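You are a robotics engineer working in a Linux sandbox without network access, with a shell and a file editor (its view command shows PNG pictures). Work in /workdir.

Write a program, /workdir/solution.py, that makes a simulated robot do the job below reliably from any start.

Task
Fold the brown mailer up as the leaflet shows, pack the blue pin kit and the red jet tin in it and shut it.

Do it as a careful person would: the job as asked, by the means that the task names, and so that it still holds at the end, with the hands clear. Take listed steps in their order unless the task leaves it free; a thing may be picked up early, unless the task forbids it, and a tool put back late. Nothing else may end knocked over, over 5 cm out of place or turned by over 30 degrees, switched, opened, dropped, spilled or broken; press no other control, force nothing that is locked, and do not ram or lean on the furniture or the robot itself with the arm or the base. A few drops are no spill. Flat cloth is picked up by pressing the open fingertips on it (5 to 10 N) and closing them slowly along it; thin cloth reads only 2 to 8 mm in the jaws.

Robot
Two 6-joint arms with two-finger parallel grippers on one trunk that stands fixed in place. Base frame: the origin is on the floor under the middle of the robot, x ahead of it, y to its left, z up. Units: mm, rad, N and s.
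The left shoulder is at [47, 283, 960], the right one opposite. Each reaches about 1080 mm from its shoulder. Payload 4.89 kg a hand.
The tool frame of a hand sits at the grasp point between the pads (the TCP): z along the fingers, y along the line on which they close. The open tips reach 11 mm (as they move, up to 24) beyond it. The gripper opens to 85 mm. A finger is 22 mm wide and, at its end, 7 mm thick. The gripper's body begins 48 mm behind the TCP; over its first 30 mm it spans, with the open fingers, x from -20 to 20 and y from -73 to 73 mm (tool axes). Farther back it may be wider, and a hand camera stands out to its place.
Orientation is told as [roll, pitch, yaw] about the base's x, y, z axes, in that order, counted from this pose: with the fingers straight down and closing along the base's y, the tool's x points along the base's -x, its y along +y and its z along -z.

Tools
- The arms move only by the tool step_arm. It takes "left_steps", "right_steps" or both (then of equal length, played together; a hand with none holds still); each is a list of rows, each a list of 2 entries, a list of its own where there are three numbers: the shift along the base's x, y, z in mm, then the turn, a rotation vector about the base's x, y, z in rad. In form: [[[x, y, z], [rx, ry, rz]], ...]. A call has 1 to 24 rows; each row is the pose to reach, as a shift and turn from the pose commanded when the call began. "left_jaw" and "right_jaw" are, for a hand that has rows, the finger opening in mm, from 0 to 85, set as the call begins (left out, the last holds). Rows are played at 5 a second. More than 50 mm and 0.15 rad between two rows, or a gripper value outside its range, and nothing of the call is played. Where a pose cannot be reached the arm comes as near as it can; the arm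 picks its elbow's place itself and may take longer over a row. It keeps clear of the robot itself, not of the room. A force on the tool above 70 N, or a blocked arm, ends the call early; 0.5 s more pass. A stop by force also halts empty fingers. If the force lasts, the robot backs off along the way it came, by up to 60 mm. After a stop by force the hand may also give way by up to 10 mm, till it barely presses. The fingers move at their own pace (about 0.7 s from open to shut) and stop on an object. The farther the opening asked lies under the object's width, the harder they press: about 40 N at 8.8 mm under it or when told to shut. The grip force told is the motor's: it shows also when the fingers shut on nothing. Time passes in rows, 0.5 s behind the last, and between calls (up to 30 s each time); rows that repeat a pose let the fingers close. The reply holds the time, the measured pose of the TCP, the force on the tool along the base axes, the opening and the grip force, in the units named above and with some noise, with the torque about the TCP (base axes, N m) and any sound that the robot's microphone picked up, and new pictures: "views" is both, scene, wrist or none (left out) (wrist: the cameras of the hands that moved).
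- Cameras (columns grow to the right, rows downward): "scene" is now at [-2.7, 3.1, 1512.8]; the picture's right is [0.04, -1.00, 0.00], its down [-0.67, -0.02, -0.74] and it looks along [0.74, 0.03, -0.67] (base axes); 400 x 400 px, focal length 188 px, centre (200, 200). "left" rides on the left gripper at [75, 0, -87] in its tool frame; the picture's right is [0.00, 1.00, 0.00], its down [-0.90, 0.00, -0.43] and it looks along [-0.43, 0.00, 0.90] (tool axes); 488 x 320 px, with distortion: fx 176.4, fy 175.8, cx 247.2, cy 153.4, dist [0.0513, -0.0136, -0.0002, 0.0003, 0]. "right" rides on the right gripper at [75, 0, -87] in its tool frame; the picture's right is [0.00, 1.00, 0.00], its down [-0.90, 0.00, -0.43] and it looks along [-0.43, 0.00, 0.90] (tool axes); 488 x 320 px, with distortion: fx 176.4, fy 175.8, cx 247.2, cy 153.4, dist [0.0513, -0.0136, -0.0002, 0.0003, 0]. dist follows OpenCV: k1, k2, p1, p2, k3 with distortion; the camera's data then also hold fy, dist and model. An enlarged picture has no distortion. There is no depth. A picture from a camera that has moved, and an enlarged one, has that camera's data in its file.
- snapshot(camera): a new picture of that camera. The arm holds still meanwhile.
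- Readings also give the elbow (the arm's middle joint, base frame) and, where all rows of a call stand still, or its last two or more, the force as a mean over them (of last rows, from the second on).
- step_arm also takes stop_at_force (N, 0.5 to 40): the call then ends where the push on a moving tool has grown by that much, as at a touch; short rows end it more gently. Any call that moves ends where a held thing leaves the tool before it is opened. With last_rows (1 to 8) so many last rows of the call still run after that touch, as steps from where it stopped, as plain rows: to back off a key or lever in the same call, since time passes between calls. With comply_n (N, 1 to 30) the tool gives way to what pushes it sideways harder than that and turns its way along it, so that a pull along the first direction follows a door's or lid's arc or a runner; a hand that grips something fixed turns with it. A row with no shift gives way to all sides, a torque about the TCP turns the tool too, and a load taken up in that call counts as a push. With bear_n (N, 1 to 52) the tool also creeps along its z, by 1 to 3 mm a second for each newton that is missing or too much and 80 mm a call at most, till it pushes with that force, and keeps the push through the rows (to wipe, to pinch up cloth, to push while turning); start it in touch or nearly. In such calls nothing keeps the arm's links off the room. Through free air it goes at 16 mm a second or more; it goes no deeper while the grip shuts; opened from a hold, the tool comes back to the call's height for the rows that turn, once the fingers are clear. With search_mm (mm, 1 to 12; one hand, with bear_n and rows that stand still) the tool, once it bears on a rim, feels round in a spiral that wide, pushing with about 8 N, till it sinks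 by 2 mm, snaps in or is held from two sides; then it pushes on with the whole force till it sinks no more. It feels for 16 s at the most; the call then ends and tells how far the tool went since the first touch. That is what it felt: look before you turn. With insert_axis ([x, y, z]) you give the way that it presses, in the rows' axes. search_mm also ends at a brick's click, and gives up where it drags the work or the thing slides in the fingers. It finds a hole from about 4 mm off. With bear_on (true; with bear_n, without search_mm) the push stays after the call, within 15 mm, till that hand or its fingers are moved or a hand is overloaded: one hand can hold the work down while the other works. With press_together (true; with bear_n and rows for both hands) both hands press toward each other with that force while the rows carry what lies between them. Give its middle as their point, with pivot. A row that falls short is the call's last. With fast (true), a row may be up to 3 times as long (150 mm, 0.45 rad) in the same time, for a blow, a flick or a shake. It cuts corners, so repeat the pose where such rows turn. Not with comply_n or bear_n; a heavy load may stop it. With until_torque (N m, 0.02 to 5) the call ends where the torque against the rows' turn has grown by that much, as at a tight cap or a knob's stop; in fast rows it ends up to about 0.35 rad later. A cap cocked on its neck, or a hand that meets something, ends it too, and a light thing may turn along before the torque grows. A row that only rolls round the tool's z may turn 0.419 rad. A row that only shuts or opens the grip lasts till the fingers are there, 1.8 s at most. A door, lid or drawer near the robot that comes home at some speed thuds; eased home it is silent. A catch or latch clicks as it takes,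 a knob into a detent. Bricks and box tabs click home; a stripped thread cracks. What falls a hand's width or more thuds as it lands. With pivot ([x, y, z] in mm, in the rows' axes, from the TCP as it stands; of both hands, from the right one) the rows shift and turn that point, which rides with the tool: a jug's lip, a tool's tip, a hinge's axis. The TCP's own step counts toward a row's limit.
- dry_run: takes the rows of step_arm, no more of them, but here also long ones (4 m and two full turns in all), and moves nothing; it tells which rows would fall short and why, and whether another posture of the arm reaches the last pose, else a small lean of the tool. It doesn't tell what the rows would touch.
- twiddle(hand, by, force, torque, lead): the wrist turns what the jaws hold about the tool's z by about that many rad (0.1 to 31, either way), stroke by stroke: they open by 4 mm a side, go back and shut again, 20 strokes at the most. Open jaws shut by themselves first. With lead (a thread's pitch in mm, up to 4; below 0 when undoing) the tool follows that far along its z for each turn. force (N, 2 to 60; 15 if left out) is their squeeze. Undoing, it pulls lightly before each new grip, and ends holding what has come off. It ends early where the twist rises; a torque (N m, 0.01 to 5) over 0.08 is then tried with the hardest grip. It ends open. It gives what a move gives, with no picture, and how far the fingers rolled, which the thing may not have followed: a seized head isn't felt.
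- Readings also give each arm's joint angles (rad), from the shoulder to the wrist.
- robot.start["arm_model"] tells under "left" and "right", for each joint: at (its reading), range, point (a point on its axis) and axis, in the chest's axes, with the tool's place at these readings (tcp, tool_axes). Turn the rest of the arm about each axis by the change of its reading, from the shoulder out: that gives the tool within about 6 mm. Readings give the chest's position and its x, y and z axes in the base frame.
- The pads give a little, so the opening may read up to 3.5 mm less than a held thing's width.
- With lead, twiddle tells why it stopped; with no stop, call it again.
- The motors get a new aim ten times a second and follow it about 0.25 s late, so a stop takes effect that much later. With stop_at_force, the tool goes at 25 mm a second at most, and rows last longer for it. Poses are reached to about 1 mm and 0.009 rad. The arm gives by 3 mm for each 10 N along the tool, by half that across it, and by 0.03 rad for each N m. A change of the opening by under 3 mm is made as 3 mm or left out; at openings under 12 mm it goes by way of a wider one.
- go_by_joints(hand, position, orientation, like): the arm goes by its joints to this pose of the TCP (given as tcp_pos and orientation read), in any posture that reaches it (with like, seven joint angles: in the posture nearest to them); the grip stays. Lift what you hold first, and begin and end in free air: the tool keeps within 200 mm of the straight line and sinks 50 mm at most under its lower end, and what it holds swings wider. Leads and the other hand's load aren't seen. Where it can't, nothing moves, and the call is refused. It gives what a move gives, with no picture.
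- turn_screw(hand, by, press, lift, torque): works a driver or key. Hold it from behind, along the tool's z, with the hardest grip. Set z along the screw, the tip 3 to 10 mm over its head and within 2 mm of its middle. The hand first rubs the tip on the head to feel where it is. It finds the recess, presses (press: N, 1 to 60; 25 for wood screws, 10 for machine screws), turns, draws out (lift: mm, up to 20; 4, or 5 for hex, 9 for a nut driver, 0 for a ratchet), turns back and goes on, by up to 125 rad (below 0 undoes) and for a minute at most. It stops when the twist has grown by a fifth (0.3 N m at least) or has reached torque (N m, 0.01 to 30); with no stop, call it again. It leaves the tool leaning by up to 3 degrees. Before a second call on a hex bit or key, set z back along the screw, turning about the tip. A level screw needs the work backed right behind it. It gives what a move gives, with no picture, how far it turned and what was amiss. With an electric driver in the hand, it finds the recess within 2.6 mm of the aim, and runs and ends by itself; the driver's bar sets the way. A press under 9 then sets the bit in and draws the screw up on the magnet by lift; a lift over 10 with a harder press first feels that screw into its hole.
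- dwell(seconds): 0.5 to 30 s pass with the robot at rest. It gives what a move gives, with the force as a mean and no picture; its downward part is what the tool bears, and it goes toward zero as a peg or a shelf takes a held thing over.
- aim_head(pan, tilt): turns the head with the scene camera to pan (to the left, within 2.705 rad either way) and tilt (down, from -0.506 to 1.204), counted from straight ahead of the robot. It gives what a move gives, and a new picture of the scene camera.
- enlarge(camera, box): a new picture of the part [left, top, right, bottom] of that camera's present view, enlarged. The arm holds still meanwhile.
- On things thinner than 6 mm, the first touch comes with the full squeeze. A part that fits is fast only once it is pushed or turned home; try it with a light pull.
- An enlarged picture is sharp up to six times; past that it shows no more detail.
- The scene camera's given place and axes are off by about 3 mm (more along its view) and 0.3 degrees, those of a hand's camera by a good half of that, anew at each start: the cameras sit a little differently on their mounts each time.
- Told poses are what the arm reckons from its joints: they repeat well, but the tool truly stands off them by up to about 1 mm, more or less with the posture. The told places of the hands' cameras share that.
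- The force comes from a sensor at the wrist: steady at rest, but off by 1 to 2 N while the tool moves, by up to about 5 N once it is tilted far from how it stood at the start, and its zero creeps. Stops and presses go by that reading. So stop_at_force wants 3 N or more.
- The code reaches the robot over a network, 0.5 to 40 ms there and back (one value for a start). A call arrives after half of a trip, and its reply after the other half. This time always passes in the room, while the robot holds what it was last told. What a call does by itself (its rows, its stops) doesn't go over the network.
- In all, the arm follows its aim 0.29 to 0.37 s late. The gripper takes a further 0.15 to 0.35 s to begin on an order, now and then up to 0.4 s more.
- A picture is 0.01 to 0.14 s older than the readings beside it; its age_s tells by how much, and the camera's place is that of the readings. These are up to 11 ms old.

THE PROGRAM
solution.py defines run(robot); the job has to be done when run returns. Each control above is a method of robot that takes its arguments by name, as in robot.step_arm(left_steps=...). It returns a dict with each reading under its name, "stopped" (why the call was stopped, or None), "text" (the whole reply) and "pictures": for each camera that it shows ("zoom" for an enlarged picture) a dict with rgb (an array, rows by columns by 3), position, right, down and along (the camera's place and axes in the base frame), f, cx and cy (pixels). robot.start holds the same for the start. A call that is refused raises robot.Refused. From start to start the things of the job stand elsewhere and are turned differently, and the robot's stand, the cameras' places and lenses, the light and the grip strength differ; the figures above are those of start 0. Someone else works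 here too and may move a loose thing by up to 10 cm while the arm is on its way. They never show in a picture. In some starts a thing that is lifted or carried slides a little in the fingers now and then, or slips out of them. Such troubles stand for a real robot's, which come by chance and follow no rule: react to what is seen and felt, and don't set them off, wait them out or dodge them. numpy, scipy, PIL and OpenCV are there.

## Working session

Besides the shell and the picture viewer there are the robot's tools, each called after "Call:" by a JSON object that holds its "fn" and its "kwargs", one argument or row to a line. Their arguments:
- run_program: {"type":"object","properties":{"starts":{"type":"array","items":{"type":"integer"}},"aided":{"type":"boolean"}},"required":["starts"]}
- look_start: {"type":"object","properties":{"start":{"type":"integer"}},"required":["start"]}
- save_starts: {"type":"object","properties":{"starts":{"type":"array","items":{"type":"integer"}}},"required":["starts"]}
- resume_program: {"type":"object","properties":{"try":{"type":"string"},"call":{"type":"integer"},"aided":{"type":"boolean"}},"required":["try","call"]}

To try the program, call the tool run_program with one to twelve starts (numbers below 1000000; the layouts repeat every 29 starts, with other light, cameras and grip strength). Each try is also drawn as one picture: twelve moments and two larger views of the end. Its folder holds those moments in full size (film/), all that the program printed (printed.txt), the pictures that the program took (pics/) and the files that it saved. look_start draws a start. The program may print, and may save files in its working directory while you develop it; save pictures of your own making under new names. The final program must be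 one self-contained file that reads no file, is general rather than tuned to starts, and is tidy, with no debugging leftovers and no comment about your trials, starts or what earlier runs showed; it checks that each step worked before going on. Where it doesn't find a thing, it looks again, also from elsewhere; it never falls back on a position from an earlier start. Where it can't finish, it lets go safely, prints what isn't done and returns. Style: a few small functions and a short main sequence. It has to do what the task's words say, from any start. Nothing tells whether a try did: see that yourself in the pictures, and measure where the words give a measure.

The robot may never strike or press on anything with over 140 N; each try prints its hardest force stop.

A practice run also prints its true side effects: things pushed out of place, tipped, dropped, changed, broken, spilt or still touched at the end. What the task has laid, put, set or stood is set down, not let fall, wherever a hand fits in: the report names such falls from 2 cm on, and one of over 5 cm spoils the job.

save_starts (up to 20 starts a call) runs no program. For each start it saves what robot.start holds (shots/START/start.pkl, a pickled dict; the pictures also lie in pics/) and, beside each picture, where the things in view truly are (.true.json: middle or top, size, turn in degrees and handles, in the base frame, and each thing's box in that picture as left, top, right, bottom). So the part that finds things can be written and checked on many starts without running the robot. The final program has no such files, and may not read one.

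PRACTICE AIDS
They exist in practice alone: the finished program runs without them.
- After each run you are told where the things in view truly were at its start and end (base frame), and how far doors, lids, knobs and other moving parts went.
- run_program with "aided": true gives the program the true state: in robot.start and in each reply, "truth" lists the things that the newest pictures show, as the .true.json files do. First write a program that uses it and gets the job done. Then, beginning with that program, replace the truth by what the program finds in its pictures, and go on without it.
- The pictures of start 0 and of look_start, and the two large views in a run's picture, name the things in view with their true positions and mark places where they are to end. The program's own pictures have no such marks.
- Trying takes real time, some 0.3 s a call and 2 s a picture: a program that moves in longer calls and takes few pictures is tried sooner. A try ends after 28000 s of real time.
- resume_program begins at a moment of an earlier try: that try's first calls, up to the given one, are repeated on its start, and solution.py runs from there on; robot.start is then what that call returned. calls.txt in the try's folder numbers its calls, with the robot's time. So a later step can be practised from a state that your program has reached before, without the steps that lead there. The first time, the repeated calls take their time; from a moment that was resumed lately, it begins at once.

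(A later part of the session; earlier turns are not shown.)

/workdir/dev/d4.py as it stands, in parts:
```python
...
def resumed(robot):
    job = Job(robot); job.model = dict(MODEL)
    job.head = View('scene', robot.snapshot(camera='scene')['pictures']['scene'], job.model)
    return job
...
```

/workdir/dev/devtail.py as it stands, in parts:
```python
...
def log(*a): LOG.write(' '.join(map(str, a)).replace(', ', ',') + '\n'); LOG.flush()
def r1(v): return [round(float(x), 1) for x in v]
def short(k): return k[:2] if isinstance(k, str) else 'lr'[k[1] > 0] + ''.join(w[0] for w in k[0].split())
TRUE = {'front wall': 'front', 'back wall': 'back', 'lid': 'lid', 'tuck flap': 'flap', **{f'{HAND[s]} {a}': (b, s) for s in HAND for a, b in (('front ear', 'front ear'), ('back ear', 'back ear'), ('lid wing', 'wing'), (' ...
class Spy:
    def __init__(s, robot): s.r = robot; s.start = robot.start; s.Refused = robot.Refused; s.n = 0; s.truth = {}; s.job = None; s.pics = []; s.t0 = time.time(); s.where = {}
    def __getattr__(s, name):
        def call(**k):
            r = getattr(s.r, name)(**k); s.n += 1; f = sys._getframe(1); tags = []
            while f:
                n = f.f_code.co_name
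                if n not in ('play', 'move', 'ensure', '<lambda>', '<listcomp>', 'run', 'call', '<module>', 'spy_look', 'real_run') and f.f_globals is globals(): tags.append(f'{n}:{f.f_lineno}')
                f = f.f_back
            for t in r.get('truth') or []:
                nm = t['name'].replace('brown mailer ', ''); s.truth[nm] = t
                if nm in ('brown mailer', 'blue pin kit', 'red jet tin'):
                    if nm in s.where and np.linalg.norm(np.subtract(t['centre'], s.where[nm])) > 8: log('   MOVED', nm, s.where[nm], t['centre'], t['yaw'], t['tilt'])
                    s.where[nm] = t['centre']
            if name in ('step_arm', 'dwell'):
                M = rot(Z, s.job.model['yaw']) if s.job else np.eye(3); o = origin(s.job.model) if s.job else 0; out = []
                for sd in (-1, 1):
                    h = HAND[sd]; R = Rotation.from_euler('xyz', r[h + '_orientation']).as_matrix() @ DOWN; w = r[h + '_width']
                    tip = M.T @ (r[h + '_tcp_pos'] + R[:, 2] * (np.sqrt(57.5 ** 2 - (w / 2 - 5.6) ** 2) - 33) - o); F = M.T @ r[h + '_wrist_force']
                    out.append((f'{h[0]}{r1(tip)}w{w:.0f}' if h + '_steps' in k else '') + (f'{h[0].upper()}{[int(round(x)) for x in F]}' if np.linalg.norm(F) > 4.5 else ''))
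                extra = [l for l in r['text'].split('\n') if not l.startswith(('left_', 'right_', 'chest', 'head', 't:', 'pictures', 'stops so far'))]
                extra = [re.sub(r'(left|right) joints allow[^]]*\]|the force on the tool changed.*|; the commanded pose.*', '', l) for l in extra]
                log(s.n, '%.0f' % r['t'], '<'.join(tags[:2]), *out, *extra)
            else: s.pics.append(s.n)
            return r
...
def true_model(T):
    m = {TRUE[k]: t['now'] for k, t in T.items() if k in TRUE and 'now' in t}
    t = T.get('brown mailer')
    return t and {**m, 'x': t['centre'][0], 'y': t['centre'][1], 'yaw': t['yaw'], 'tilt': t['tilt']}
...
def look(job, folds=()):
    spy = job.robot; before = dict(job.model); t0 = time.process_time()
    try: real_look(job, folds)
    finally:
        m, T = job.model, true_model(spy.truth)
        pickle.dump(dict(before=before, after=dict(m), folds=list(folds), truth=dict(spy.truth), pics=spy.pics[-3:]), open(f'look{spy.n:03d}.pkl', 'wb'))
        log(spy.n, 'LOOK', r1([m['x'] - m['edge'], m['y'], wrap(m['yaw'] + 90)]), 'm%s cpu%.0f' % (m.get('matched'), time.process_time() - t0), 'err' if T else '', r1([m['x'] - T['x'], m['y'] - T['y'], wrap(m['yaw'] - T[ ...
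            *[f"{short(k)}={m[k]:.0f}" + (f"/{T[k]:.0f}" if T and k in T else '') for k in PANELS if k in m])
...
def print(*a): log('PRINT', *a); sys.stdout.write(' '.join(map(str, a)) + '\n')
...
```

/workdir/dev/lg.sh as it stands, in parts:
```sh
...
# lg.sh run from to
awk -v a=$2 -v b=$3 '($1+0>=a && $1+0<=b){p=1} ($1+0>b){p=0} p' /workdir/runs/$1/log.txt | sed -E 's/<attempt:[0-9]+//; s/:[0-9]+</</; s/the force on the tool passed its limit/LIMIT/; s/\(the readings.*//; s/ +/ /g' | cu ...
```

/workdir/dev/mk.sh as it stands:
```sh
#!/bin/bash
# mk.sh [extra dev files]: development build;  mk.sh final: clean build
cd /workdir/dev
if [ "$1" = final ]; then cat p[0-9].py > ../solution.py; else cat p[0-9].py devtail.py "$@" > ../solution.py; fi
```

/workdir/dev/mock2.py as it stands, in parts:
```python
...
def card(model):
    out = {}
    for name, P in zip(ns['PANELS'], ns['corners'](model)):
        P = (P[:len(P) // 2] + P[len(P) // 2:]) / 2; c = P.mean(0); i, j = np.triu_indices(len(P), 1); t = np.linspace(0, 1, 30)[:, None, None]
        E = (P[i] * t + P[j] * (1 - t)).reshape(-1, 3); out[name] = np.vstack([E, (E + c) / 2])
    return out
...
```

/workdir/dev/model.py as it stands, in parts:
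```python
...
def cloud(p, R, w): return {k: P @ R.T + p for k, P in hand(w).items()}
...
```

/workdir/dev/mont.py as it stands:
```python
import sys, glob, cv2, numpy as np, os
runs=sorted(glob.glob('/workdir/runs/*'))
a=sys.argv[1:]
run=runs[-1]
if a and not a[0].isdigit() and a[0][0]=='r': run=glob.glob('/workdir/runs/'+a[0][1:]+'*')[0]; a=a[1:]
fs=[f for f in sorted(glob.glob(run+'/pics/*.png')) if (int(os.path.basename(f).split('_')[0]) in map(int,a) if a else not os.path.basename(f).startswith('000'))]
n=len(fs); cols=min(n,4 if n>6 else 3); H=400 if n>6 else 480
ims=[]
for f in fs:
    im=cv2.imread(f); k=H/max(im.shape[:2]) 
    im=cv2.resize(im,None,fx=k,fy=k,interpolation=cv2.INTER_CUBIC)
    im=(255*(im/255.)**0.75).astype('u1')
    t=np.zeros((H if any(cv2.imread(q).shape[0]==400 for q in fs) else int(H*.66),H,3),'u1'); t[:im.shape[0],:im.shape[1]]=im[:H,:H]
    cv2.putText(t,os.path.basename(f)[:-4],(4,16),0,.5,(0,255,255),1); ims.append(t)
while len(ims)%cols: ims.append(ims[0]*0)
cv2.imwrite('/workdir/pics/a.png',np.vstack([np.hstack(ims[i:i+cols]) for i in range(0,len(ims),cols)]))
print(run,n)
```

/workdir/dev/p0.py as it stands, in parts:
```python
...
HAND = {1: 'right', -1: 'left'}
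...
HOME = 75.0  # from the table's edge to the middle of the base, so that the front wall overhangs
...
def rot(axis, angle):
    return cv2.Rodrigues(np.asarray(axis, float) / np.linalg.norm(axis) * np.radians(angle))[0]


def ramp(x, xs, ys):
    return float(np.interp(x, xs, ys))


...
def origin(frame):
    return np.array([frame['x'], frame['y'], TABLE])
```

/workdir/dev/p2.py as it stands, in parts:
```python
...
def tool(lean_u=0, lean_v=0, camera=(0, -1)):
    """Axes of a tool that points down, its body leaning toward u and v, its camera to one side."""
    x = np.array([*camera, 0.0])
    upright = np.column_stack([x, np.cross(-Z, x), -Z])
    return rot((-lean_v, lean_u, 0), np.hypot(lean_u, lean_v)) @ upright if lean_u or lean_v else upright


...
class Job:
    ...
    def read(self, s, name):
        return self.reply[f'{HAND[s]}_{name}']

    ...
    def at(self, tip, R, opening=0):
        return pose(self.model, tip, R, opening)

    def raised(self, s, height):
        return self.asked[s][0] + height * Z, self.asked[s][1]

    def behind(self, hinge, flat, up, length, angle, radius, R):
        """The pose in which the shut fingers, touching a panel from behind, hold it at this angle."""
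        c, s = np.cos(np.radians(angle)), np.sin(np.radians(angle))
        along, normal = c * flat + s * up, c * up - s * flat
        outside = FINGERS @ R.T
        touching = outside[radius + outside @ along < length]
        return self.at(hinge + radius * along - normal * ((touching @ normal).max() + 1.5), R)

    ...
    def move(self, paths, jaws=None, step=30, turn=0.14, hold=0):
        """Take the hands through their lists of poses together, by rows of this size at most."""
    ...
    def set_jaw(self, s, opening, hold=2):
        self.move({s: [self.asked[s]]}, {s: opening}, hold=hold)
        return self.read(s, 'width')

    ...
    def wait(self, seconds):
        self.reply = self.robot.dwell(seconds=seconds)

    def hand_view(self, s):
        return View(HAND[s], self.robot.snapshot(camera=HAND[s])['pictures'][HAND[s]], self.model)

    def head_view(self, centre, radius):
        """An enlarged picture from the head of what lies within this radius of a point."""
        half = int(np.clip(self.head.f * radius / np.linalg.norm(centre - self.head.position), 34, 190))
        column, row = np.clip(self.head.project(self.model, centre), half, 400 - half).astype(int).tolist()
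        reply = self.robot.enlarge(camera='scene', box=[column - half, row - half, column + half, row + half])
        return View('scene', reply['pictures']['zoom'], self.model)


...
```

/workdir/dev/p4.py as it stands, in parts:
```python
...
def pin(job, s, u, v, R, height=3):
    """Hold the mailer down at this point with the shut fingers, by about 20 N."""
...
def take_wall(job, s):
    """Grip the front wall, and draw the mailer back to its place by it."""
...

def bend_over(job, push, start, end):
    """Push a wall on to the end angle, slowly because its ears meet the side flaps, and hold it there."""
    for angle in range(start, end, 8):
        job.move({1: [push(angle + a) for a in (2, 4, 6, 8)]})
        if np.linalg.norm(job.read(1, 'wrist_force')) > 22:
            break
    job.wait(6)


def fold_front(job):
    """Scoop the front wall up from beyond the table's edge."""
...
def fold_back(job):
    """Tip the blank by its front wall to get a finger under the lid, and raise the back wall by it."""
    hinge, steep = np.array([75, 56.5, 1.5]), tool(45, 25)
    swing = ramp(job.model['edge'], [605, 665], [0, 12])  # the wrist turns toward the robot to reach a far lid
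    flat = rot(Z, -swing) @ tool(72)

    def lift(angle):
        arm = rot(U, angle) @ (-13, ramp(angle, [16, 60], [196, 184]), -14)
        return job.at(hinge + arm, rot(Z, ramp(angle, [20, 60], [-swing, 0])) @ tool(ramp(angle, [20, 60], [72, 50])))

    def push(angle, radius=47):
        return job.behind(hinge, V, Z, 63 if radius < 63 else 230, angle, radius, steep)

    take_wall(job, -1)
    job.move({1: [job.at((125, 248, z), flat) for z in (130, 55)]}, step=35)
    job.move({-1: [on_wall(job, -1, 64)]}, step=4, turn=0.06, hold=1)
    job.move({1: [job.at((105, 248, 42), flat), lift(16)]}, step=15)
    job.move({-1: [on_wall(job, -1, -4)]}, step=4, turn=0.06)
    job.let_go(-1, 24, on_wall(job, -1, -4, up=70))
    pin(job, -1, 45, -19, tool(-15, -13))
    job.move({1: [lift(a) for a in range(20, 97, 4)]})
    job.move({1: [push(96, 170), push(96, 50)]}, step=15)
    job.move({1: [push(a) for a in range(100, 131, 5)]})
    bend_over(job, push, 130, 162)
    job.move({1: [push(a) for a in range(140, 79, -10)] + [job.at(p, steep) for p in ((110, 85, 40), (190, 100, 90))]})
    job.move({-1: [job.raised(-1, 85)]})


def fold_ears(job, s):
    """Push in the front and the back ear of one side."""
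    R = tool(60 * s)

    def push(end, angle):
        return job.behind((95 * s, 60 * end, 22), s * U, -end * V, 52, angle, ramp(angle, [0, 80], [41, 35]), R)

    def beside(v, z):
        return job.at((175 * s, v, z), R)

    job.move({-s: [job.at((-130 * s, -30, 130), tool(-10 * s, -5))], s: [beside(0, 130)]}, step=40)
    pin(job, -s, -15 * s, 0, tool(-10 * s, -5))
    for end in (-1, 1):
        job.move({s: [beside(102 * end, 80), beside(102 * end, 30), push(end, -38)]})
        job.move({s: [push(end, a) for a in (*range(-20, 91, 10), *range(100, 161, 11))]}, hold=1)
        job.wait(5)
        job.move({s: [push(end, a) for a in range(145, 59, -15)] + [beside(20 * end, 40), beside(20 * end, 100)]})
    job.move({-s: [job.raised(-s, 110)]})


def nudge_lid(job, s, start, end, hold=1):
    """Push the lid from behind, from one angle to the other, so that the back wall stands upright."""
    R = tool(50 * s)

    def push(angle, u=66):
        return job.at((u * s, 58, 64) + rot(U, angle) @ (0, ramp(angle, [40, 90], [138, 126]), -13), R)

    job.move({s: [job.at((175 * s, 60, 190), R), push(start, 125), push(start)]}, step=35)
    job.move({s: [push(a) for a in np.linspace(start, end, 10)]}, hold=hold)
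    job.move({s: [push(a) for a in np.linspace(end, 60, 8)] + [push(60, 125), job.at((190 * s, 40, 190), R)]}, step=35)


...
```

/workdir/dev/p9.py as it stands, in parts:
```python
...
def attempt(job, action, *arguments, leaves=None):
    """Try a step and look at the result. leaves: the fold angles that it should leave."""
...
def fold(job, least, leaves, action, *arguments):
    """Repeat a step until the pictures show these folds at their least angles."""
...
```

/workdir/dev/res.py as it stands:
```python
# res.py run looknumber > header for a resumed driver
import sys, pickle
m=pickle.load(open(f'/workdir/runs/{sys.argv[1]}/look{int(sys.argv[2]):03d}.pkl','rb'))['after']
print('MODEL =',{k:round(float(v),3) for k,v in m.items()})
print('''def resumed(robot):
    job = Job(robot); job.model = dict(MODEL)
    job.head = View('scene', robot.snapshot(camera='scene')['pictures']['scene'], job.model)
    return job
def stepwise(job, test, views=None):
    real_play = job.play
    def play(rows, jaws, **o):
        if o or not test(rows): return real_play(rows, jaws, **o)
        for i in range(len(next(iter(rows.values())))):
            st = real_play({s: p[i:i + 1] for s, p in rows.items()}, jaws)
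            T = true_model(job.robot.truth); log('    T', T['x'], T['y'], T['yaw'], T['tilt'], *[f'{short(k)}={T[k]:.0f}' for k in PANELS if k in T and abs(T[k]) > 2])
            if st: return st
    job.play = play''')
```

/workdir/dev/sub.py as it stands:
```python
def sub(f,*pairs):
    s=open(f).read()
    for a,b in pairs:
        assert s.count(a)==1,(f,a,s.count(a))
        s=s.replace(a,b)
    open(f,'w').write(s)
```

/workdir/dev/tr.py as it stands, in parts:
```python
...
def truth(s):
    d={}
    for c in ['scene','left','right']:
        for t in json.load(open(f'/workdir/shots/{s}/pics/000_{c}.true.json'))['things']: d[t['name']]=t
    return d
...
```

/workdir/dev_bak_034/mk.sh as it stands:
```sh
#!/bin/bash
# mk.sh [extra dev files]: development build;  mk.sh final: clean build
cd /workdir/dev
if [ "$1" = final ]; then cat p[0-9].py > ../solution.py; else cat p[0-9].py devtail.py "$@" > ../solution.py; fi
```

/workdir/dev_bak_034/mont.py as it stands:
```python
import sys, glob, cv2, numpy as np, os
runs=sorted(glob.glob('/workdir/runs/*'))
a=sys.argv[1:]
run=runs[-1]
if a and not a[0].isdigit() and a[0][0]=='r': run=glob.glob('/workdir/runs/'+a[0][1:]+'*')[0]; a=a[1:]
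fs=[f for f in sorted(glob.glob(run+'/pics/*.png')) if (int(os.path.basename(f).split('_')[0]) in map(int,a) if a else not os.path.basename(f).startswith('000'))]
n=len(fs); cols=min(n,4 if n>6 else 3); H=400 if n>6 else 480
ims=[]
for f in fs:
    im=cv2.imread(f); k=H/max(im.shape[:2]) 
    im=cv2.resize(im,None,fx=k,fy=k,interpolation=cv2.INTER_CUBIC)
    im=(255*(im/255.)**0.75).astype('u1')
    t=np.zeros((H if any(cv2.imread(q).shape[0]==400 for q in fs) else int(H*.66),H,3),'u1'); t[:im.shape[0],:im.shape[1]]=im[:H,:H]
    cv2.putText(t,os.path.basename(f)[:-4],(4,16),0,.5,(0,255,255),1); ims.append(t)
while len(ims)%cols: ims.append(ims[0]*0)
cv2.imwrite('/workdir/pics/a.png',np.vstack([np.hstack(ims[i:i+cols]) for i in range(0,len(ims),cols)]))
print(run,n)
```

```bash
cd /workdir/dev && cat > /tmp/ear.py <<'E'
import sys; sys.path.insert(0,'/workdir/dev'); import os; os.chdir('/workdir/dev')
sys.argv=['x']
from mock2 import *
g=ns; U,V,Z=g['U'],g['V'],g['Z']
class J(g['Job']):
    def __init__(s): pass
job=J()
for back,lid in((81,-30),(76,-34),(84,-22)):
  job.model={'x':700,'y':0,'yaw':-90,'front':85,'back':back,'lid':lid,('back ear',1):-14,('front ear',1):88}
  P=card(job.model)
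  for lean,yaw,a0,r0 in((52,0,-38,41),(60,0,-38,41),(60,0,-26,41),(64,0,-26,41),(60,0,-26,46),(62,0,-26,46),(60,10,-26,44),(56,12,-26,46)):
    R=g['rot'](Z,-yaw)@g['tool'](lean)
    push=lambda a: job.behind((95,60,22),U,-V,52,a,g['ramp'](a,[0,80],[r0,35]),R)
    best={}
    seq=[g['between'](job.at((175,102,30),R),push(a0),t) for t in np.linspace(0,1,5)]
    for k,p in enumerate(seq+[push(a) for a in range(-20,161,15)]):
        C=cloud(*p,0); Q=np.vstack(list(C.values())); T=cKDTree(Q)
        for nm in (('wing',1),('back ear',1),'lid','back',('outer',1),('front ear',1)):
            if nm==('back ear',1) and k>4: continue
            best[nm]=min(best.get(nm,99),T.query(P[nm])[0].min()-1.5)
        best['table']=min(best.get('table',99),Q[:,2].min()-740)
    print(back,lean,yaw,a0,r0,{(k if isinstance(k,str) else k[0]):round(v) for k,v in best.items()})
E
python3 /tmp/ear.py
```

```text
81 52 0 -38 41 {'wing': -1, 'back ear': 16, 'lid': 12, 'back': 8, 'outer': 13, 'front ear': 17, 'table': 16}
81 60 0 -38 41 {'wing': 2, 'back ear': 16, 'lid': 15, 'back': 7, 'outer': 10, 'front ear': 18, 'table': 11}
81 60 0 -26 41 {'wing': 17, 'back ear': 7, 'lid': 15, 'back': 7, 'outer': 10, 'front ear': 18, 'table': 11}
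81 64 0 -26 41 {'wing': 18, 'back ear': 7, 'lid': 18, 'back': 7, 'outer': 3, 'front ear': 18, 'table': 4}
81 60 0 -26 46 {'wing': 17, 'back ear': 7, 'lid': 15, 'back': 7, 'outer': 10, 'front ear': 18, 'table': 11}
81 62 0 -26 46 {'wing': 17, 'back ear': 7, 'lid': 17, 'back': 7, 'outer': 7, 'front ear': 18, 'table': 7}
81 60 10 -26 44 {'wing': 19, 'back ear': 6, 'lid': 20, 'back': 12, 'outer': 10, 'front ear': 13, 'table': 11}
81 56 12 -26 46 {'wing': 15, 'back ear': 6, 'lid': 19, 'back': 13, 'outer': 13, 'front ear': 11, 'table': 16}
76 52 0 -38 41 {'wing': -1, 'back ear': 12, 'lid': 16, 'back': 11, 'outer': 13, 'front ear': 17, 'table': 16}
76 60 0 -38 41 {'wing': -1, 'back ear': 12, 'lid': 19, 'back': 11, 'outer': 10, 'front ear': 18, 'table': 11}
76 60 0 -26 41 {'wing': 15, 'back ear': 3, 'lid': 19, 'back': 11, 'outer': 10, 'front ear': 18, 'table': 11}
76 64 0 -26 41 {'wing': 20, 'back ear': 3, 'lid': 21, 'back': 11, 'outer': 3, 'front ear': 18, 'table': 4}
76 60 0 -26 46 {'wing': 20, 'back ear': 4, 'lid': 19, 'back': 11, 'outer': 10, 'front ear': 18, 'table': 11}
76 62 0 -26 46 {'wing': 22, 'back ear': 3, 'lid': 20, 'back': 11, 'outer': 7, 'front ear': 18, 'table': 7}
76 60 10 -26 44 {'wing': 18, 'back ear': 3, 'lid': 24, 'back': 13, 'outer': 10, 'front ear': 13, 'table': 11}
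76 56 12 -26 46 {'wing': 16, 'back ear': 2, 'lid': 23, 'back': 13, 'outer': 13, 'front ear': 11, 'table': 16}
84 52 0 -38 41 {'wing': 3, 'back ear': 18, 'lid': 9, 'back': 5, 'outer': 13, 'front ear': 17, 'table': 16}
84 60 0 -38 41 {'wing': 11, 'back ear': 18, 'lid': 14, 'back': 5, 'outer': 10, 'front ear': 18, 'table': 11}
84 60 0 -26 41 {'wing': 11, 'back ear': 9, 'lid': 14, 'back': 5, 'outer': 10, 'front ear': 18, 'table': 11}
84 64 0 -26 41 {'wing': 11, 'back ear': 9, 'lid': 15, 'back': 5, 'outer': 3, 'front ear': 18, 'table': 4}
84 60 0 -26 46 {'wing': 11, 'back ear': 10, 'lid': 14, 'back': 5, 'outer': 10, 'front ear': 18, 'table': 11}
84 62 0 -26 46 {'wing': 11, 'back ear': 9, 'lid': 14, 'back': 5, 'outer': 7, 'front ear': 18, 'table': 7}
84 60 10 -26 44 {'wing': 19, 'back ear': 7, 'lid': 18, 'back': 10, 'outer': 10, 'front ear': 13, 'table': 11}
84 56 12 -26 46 {'wing': 15, 'back ear': 8, 'lid': 17, 'back': 11, 'outer': 13, 'front ear': 11, 'table': 16}
```

```bash
cd /workdir/dev && python3 - <<'E'
from sub import sub
s=open('p4.py').read()
a=s.index('def fold_ears'); b=s.index('def nudge_lid')
s=s[:a]+'''def fold_ears(job, s):
    """Push in the front and the back ear of one side."""
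    def axes(end):
        return rot(Z, -10 * s * end) @ tool(60 * s)

    def push(end, angle):
        return job.behind((95 * s, 60 * end, 22), s * U, -end * V, 52, angle, ramp(angle, [0, 80], [43, 35]), axes(end))

    def beside(end, v, z):
        return job.at((175 * s, v * end, z), axes(end))

    job.move({-s: [job.at((-130 * s, -30, 130), tool(-10 * s, -5))], s: [beside(-1, 0, 130)]}, step=40)
    pin(job, -s, -15 * s, 0, tool(-10 * s, -5))
    for end in (-1, 1):
        job.move({s: [beside(end, 100, 80), beside(end, 100, 30), push(end, -32)]})
        job.move({s: [push(end, a) for a in (*range(-20, 91, 10), *range(100, 161, 11))]}, hold=1)
        job.wait(5)
        job.move({s: [push(end, a) for a in range(145, 59, -15)] + [beside(end, 20, 40), beside(end, 20, 100)]})
    job.move({-s: [job.raised(-s, 110)]})


'''+s[b:]
open('p4.py','w').write(s)
E
sed -i 's/for lean,yaw,a0,r0 in(.*/for lean,yaw,a0,r0 in((60,10,-32,43),):/; s/job.at((175,102,30),R)/job.at((175,100,30),R)/' /tmp/ear.py && python3 /tmp/ear.py
python3 res.py 034_start45 146 > d5.py && cat >> d5.py <<'E'
def tl(job, tag):
    T = true_model(job.robot.truth); t = job.robot.truth.get('right inner wall', {})
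    log('    T', tag, *[f'{short(k)}={T[k]:.0f}' for k in ('front', 'back', ('front ear', 1), ('back ear', 1), ('outer', 1), ('top', 1), ('inner', 1))], t.get('handles'), t.get('pivot'))
def dev_run(robot):
    job = resumed(robot); s = 1
    def around(lean, height, opening, out=1.5):
        u, z, _ = (99.7 + out, height, 0) + rot(Z, -lean) @ (-opening / 2, 0, 0)
        return job.at((s * u, 0, z), tool(lean * s), opening)
    job.model['edge'] = job.model['x'] - HOME
    take_wall(job, -s)
    nudge_lid(job, s, 52, 94); tl(job, 'nudged')
    job.move({s: [job.at((190 * s, 0, 120), tool(50 * s)), around(58, 50, 0, 75)]})
    job.move({s: [around(58, 30, 62, 70)]}, {s: 62}, hold=1)
    job.move({s: [around(58, 39, 62, 20), around(58, 39, 62)]}, step=6)
    job.move({s: [around(48.6, 21, 62)]}, step=4); tl(job, 'on')
    for lean, height, opening in ((42, 22, 54), (34, 22, 47), (26, 19, 40), (15, 15, 34), (3, 11, 29)):
        job.move({s: [around(lean, height, opening)]}, {s: opening}, turn=0.08, hold=1); tl(job, lean)
    for lean, opening, jaw in ((9, 23, 20), (6, 14, 13), (0, 9.7, 0), (-5, 9.7, 0), (0, 9.7, 0)):
        job.move({s: [around(lean, 11, opening, 0)]}, {s: jaw}, turn=0.05, hold=2); tl(job, lean)
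    job.head_view(origin(job.model) + 40 * Z + rot(Z, job.model['yaw']) @ (90 * U), 100); job.hand_view(-1); job.hand_view(1)
    for h in (9, 7, 5):
        job.move({s: [around(0, h, 9.7, 0)]}, hold=2); tl(job, h)
        if np.linalg.norm(job.read(1, 'wrist_force')) > 30: break
    job.set_jaw(s, 20); tl(job, 'open')
    job.move({s: [around(0, 90, 9.7, 0)]}); tl(job, 'off')
    job.move({s: [job.at((90 * s, 0, 90), tool())]}, {s: 0}, hold=2)
    job.move({s: [job.at((90 * s, 0, 73), tool())]})
    job.move({s: [job.at((90 * s, 0, 59), tool())]}, step=2, hold=3); tl(job, 'press')
    job.move({s: [job.at((90 * s, 0, 100), tool())]}); tl(job, 'end')
E
./mk.sh d5.py
```

```text
81 60 10 -32 43 {'wing': 5, 'back ear': 10, 'lid': 20, 'back': 12, 'outer': 10, 'front ear': 13, 'table': 11}
76 60 10 -32 43 {'wing': 4, 'back ear': 6, 'lid': 24, 'back': 13, 'outer': 10, 'front ear': 13, 'table': 11}
84 60 10 -32 43 {'wing': 10, 'back ear': 12, 'lid': 18, 'back': 10, 'outer': 10, 'front ear': 13, 'table': 11}
```

Call:
{"fn": "resume_program", "kwargs": {
  "try": "034_start45",
  "call": 146,
  "aided": true
}}

```text
start 45: the program ran to its end; ended at 380 s after 34 calls; force stops 0; side effects: spares box front is still touched; picture: runs/036_start45/film.png
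truly, at the start (base frame, mm): brown mailer middle [732.0, 45.0, 741.0], turned -103.0 degrees; blue pin kit middle [656.0, 288.0, 749.0], turned 138.0 degrees; brown mailer inside top [735.0, 45.0, 743.0], turned -103.0 degrees; red jet tin middle [848.0, -227.0, 749.0], turned 153.0 degrees; brown mailer right front ear middle [621.0, -53.0, 741.0], turned to -0.0 degrees (shut 90.0, open 0.0); brown mailer right inner wall middle [688.0, -149.0, 741.0], turned to 0.0 degrees (shut 90.0, open 0.0); brown mailer left front ear middle [673.0, 181.0, 741.0], turned to -0.0 degrees (shut 90.0, open 0.0); brown mailer left inner wall middle [775.0, 240.0, 741.0], turned to 0.0 degrees (shut 90.0, open 0.0); brown mailer right wall top middle [695.0, -115.0, 741.0], turned to 0.0 degrees (shut 90.0, open 0.0); brown mailer right outer wall middle [703.0, -81.0, 741.0], turned to -0.0 degrees (shut 90.0, open 0.0); brown mailer left wall top middle [768.0, 206.0, 741.0], turned to 0.0 degrees (shut 90.0, open 0.0); brown mailer left outer wall middle [760.0, 172.0, 741.0], turned to -0.0 degrees (shut 90.0, open 0.0); brown mailer front wall middle [646.0, 65.0, 741.0], turned to 0.0 degrees (shut 90.0, open 0.0); brown mailer right back ear middle [790.0, -91.0, 741.0], turned to 0.0 degrees (shut 90.0, open 0.0); brown mailer left back ear middle [842.0, 144.0, 741.0], turned to 0.0 degrees (shut 90.0, open 0.0)
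truly, at the end (base frame, mm): brown mailer middle [636.0, 0.0, 742.0], turned -90.0 degrees; blue pin kit middle [723.0, 377.0, 749.0], turned 138.0 degrees; brown mailer inside top [640.0, 0.0, 743.0], turned -90.0 degrees; red jet tin middle [823.0, -300.0, 749.0], turned 146.0 degrees; brown mailer front wall middle [580.0, 0.0, 773.0], turned to 90.0 degrees (shut 90.0, open 0.0); brown mailer right inner wall middle [636.0, -110.0, 811.0], turned to 67.8 degrees (shut 90.0, open 0.0); brown mailer left front ear middle [604.0, 95.0, 772.0], turned to 89.7 degrees (shut 90.0, open 0.0); brown mailer right lid wing middle [709.0, -110.0, 859.0], turned to -1.0 degrees (shut 90.0, open 0.0); brown mailer right wall top middle [636.0, -138.0, 795.0], turned to 36.2 degrees (shut 90.0, open 0.0); brown mailer right front ear middle [605.0, -95.0, 772.0], turned to 89.0 degrees (shut 90.0, open 0.0); brown mailer right outer wall middle [636.0, -118.0, 767.0], turned to 50.9 degrees (shut 90.0, open 0.0); brown mailer left back ear middle [672.0, 100.0, 775.0], turned to 79.6 degrees (shut 90.0, open 0.0); brown mailer left outer wall middle [636.0, 130.0, 742.0], turned to 0.4 degrees (shut 90.0, open 0.0); brown mailer lid middle [708.0, 1.0, 859.0], turned to 0.5 degrees (shut 90.0, open 0.0); brown mailer back wall middle [697.0, 0.0, 773.0], turned to 82.1 degrees (shut 90.0, open 0.0); brown mailer tuck flap middle [719.0, 1.0, 941.0], turned to 0.1 degrees (shut 90.0, open 0.0)
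truly, parts that move: brown mailer right front ear turns from 90 (shut) to 0 (open) degrees: -0 at the start, -34.3 to 152.2 on the way, 89 at the end; brown mailer right inner wall turns from 90 (shut) to 0 (open) degrees: 0 at the start, 0 to 114.4 on the way, 67.8 at the end; brown mailer left front ear turns from 90 (shut) to 0 (open) degrees: -0 at the start, -34.3 to 153.7 on the way, 89.7 at the end; brown mailer left inner wall turns from 90 (shut) to 0 (open) degrees: 0 at the start, 0 to 0 on the way, 0 at the end; brown mailer right wall top turns from 90 (shut) to 0 (open) degrees: 0 at the start, -0.1 to 76.3 on the way, 36.2 at the end; brown mailer right outer wall turns from 90 (shut) to 0 (open) degrees: -0 at the start, -0 to 90.4 on the way, 50.9 at the end; brown mailer left wall top turns from 90 (shut) to 0 (open) degrees: 0 at the start, 0 to 0.1 on the way, 0 at the end; brown mailer left outer wall turns from 90 (shut) to 0 (open) degrees: -0 at the start, -0 to 10.5 on the way, 0.4 at the end
```

```bash
cd /workdir/dev && sed -E 's/<attempt:[0-9]+//; s/ +/ /g' ../runs/036_start45/log.txt | tail -n 48 | cut -c1-150; python3 mont.py r036
```

```text
4 331 set_jaw:375<take_wall:588 l[-34.8,-58.4,31.5]w3 
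5 332 take_wall:591<dev_run:1026 l[-34.5,-55.4,31.5]w3 
6 336 nudge_lid:677<dev_run:1027 r[66.9,151.5,161.8]w0 
7 339 nudge_lid:678<dev_run:1027 r[66.5,62.5,190.4]w0 
8 343 nudge_lid:679<dev_run:1027 r[190.8,40.0,189.6]w0 
 T nudged fr=90 ba=84 rfe=89 rbe=80 ro=47 rt=31 ri=14 [[636.0,-145.0,847.0]] [636.0,-145.0,792.0]
9 344 dev_run:1028 r[175.2,0.1,49.5]w0 
10 346 dev_run:1029 r[153.5,-0.0,56.1]w62 
11 349 dev_run:1030 r[85.4,0.2,64.9]w62 
12 351 dev_run:1031 r[81.7,0.2,44.5]w62 
 T on fr=90 ba=80 rfe=89 rbe=89 ro=86 rt=65 ri=27 [[636.0,-42.0,809.0]] [637.0,-96.0,808.0]
13 352 dev_run:1033 r[81.8,0.4,40.6]w55 
 T 42 fr=90 ba=80 rfe=89 rbe=89 ro=86 rt=76 ri=29 [[636.0,-42.0,796.0]] [637.0,-95.0,806.0]
14 353 dev_run:1033 r[81.8,0.7,36.3]w47 
 T 34 fr=90 ba=80 rfe=89 rbe=91 ro=88 rt=74 ri=47 [[636.0,-46.0,780.0]] [637.0,-93.0,807.0]
15 354 dev_run:1033 r[84.1,0.2,28.7]w40 
 T 26 fr=90 ba=80 rfe=89 rbe=90 ro=88 rt=72 ri=68 [[636.0,-57.0,767.0]] [636.0,-94.0,807.0]
16 356 dev_run:1033 r[84.8,0.5,19.5]w35 
 T 15 fr=90 ba=80 rfe=89 rbe=89 ro=88 rt=69 ri=83 [[636.0,-67.0,760.0]] [636.0,-94.0,807.0]
17 358 dev_run:1033 r[87.5,0.1,11.8]w29 
 T 3 fr=90 ba=80 rfe=89 rbe=89 ro=89 rt=67 ri=94 [[636.0,-75.0,756.0]] [636.0,-93.0,807.0]
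18 359 dev_run:1035 r[88.6,-0.0,12.3]w21 
 T 9 fr=90 ba=81 rfe=90 rbe=89 ro=89 rt=66 ri=102 [[636.0,-80.0,755.0]] [636.0,-92.0,808.0]
19 361 dev_run:1035 r[92.6,-0.1,11.6]w14 stopped in row 4 (right hand): the held thing left the tool
 T 6 fr=90 ba=81 rfe=90 rbe=90 ro=90 rt=64 ri=110 [[636.0,-87.0,754.0]] [636.0,-93.0,808.0]
20 363 dev_run:1035 r[94.6,0.4,11.3]w9 
 T 0 fr=90 ba=82 rfe=90 rbe=90 ro=90 rt=67 ri=113 [[636.0,-92.0,753.0]] [636.0,-92.0,807.0]
21 364 dev_run:1035 r[94.7,0.8,12.5]w10R[3,0,5] 
 T -5 fr=90 ba=82 rfe=90 rbe=90 ro=90 rt=69 ri=111 [[637.0,-91.0,754.0]] [637.0,-91.0,808.0]
22 366 dev_run:1035 r[95.0,-0.1,11.2]w9 
 T 0 fr=90 ba=82 rfe=90 rbe=90 ro=90 rt=66 ri=114 [[636.0,-92.0,753.0]] [636.0,-92.0,807.0]
26 367 dev_run:1038 r[95.0,-0.1,11.2]w9R[0,-1,5] 
 T 9 fr=90 ba=82 rfe=90 rbe=90 ro=90 rt=65 ri=114 [[636.0,-92.0,753.0]] [636.0,-92.0,807.0]
27 369 dev_run:1038 r[95.0,-0.0,11.2]w9R[1,-2,10] 
 T 7 fr=90 ba=82 rfe=90 rbe=90 ro=90 rt=66 ri=114 [[636.0,-92.0,753.0]] [636.0,-92.0,807.0]
28 370 dev_run:1038 r[94.9,-0.0,11.2]w9R[1,-4,15] 
 T 5 fr=90 ba=82 rfe=90 rbe=90 ro=90 rt=66 ri=114 [[636.0,-92.0,753.0]] [636.0,-92.0,807.0]
29 372 set_jaw:375<dev_run:1040 r[94.7,-0.0,11.5]w20 
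 T open fr=90 ba=82 rfe=90 rbe=90 ro=90 rt=64 ri=109 [[636.0,-86.0,754.0]] [636.0,-93.0,807.0]
30 373 dev_run:1041 r[94.7,-0.6,90.2]w20 
 T off fr=90 ba=82 rfe=89 rbe=90 ro=52 rt=39 ri=68 [[636.0,-87.0,818.0]] [636.0,-137.0,798.0]
31 375 dev_run:1042 r[89.5,0.2,89.8]w0 
32 376 dev_run:1043 r[89.6,-0.4,73.7]w0 
33 378 dev_run:1044 r[88.2,-0.4,68.1]w0R[-2,-4,21] 
 T press fr=90 ba=82 rfe=89 rbe=90 ro=52 rt=36 ri=81 [[636.0,-84.0,808.0]] [636.0,-137.0,798.0]
34 380 dev_run:1045 r[90.0,-0.2,99.6]w0 
 T end fr=90 ba=82 rfe=89 rbe=90 ro=51 rt=36 ri=68 [[636.0,-89.0,821.0]] [636.0,-138.0,798.0]
END real 144 s 559.913
/workdir/runs/036_start45 5
```

View /workdir/pics/a.png

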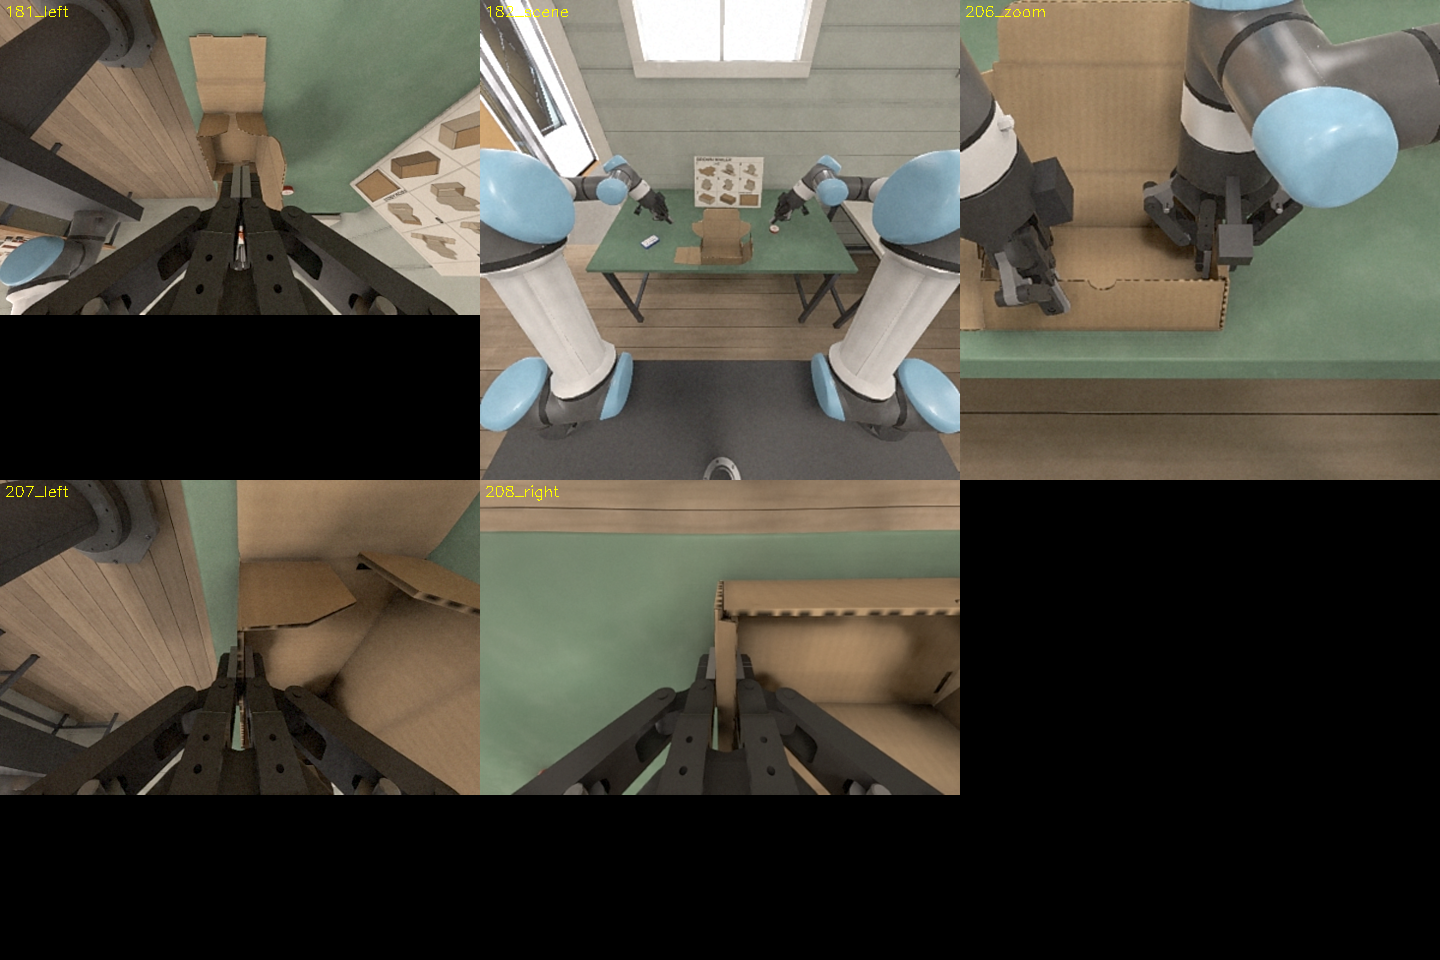

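```bash
cd /workdir/dev && python3 - <<'E'
from sub import sub
sub('devtail.py',
("s.t0 = time.time(); s.where = {}", "s.t0 = time.time(); s.where = {}; s.ang = {}"),
("                log(s.n, '%.0f' % r['t'], '<'.join(tags[:2]), *out, *extra)\n",
"""                now = {TRUE[k]: t['now'] for k, t in s.truth.items() if k in TRUE and 'now' in t}
                ch = {k: a for k, a in now.items() if abs(a - s.ang.get(k, 0)) >= 1.5}; s.ang.update(ch)
                log(s.n, '%.0f' % r['t'], '<'.join(t.split(':')[0] if i else t for i, t in enumerate(tags[:2]) if not t.startswith('attempt')), *out, *[f'{short(k)}={a:.0f}' for k, a in ch.items()], *extra)
"""),
("def short(k): return k[:2] if isinstance(k, str) else", "def short(k): return k[:2].upper() if isinstance(k, str) else"))
sub('p4.py',
("push(end, -32)", "push(end, -30)"),
("def bend_over(job, push, start, end):", "def bend_over(job, push, start, end):"),
("    job.wait(6)\n\n\ndef fold_front", "    job.wait(10)\n\n\ndef fold_front"),
("bend_over(job, push, 130, 162)", "bend_over(job, push, 130, 178)"))
E
python3 res.py 034_start45 70 > d5.py && cat >> d5.py <<'E'
def dev_run(robot):
    job = resumed(robot); look(job)
    ears = {(name, s): -12 for name in ('front ear', 'back ear') for s in HAND}
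    fold(job, {'back': 65}, {'back': 81, 'lid': -30, **ears}, fold_back)
    for s in HAND:
        ears = (('front ear', s), ('back ear', s))
        fold(job, dict.fromkeys(ears, 65), dict.fromkeys(ears, 87), fold_ears, s)
    s = 1; outer, top, inner = (('outer', s), ('top', s), ('inner', s))
    attempt(job, raise_side, s, leaves={outer: 46, top: 41, inner: 3, 'lid': 0})
    attempt(job, roll_side, s, leaves={outer: 90, top: 83, inner: 97})
E
./mk.sh d5.py
```

```text
(no output)
```

Call:
{"fn": "resume_program", "kwargs": {
  "try": "034_start45",
  "call": 70,
  "aided": true
}}

```text
start 45: the program ran to its end; ended at 391 s after 119 calls; force stops 0; side effects: none; picture: runs/037_start45/film.png
truly, at the start (base frame, mm): brown mailer middle [732.0, 45.0, 741.0], turned -103.0 degrees; blue pin kit middle [656.0, 288.0, 749.0], turned 138.0 degrees; brown mailer inside top [735.0, 45.0, 743.0], turned -103.0 degrees; red jet tin middle [848.0, -227.0, 749.0], turned 153.0 degrees; brown mailer right front ear middle [621.0, -53.0, 741.0], turned to -0.0 degrees (shut 90.0, open 0.0); brown mailer right inner wall middle [688.0, -149.0, 741.0], turned to 0.0 degrees (shut 90.0, open 0.0); brown mailer left front ear middle [673.0, 181.0, 741.0], turned to -0.0 degrees (shut 90.0, open 0.0); brown mailer left inner wall middle [775.0, 240.0, 741.0], turned to 0.0 degrees (shut 90.0, open 0.0); brown mailer right wall top middle [695.0, -115.0, 741.0], turned to 0.0 degrees (shut 90.0, open 0.0); brown mailer right outer wall middle [703.0, -81.0, 741.0], turned to -0.0 degrees (shut 90.0, open 0.0); brown mailer left wall top middle [768.0, 206.0, 741.0], turned to 0.0 degrees (shut 90.0, open 0.0); brown mailer left outer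 wall middle [760.0, 172.0, 741.0], turned to -0.0 degrees (shut 90.0, open 0.0); brown mailer front wall middle [646.0, 65.0, 741.0], turned to 0.0 degrees (shut 90.0, open 0.0); brown mailer right back ear middle [790.0, -91.0, 741.0], turned to 0.0 degrees (shut 90.0, open 0.0); brown mailer left back ear middle [842.0, 144.0, 741.0], turned to 0.0 degrees (shut 90.0, open 0.0)
truly, at the end (base frame, mm): brown mailer middle [626.0, 0.0, 741.0], turned -90.0 degrees; blue pin kit middle [723.0, 377.0, 749.0], turned 138.0 degrees; brown mailer inside top [630.0, 0.0, 743.0], turned -90.0 degrees; red jet tin middle [823.0, -300.0, 749.0], turned 146.0 degrees; brown mailer left lid wing middle [684.0, 110.0, 860.0], turned to 0.0 degrees (shut 90.0, open 0.0); brown mailer right lid wing middle [683.0, -111.0, 860.0], turned to 0.6 degrees (shut 90.0, open 0.0); brown mailer right wall top middle [625.0, -95.0, 805.0], turned to 83.9 degrees (shut 90.0, open 0.0); brown mailer left inner wall middle [626.0, 199.0, 742.0], turned to 0.1 degrees (shut 90.0, open 0.0); brown mailer left wall top middle [626.0, 165.0, 742.0], turned to 0.1 degrees (shut 90.0, open 0.0); brown mailer left back ear middle [659.0, 97.0, 773.0], turned to 84.7 degrees (shut 90.0, open 0.0); brown mailer right outer wall middle [625.0, -99.0, 773.0], turned to 89.6 degrees (shut 90.0, open 0.0); brown mailer tuck flap middle [682.0, 0.0, 942.0], turned to 1.2 degrees (shut 90.0, open 0.0); brown mailer right inner wall middle [625.0, -92.0, 774.0], turned to 95.5 degrees (shut 90.0, open 0.0); brown mailer left front ear middle [594.0, 95.0, 772.0], turned to 89.4 degrees (shut 90.0, open 0.0); brown mailer left outer wall middle [626.0, 130.0, 742.0], turned to 0.5 degrees (shut 90.0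, open 0.0); brown mailer lid middle [684.0, 0.0, 859.0], turned to 2.6 degrees (shut 90.0, open 0.0)
truly, parts that move: brown mailer right front ear turns from 90 (shut) to 0 (open) degrees: -0 at the start, -34.3 to 150.9 on the way, 89.5 at the end; brown mailer right inner wall turns from 90 (shut) to 0 (open) degrees: 0 at the start, -0.1 to 108.1 on the way, 95.5 at the end; brown mailer left front ear turns from 90 (shut) to 0 (open) degrees: -0 at the start, -34.3 to 153.1 on the way, 89.4 at the end; brown mailer left inner wall turns from 90 (shut) to 0 (open) degrees: 0 at the start, 0 to 0.1 on the way, 0.1 at the end; brown mailer right wall top turns from 90 (shut) to 0 (open) degrees: 0 at the start, -0.1 to 94 on the way, 83.9 at the end; brown mailer right outer wall turns from 90 (shut) to 0 (open) degrees: -0 at the start, -0 to 90.4 on the way, 89.6 at the end; brown mailer left wall top turns from 90 (shut) to 0 (open) degrees: 0 at the start, 0 to 0.2 on the way, 0.1 at the end; brown mailer left outer wall turns from 90 (shut) to 0 (open) degrees: -0 at the start, -0 to 12.2 on the way, 0.5 at the end
```

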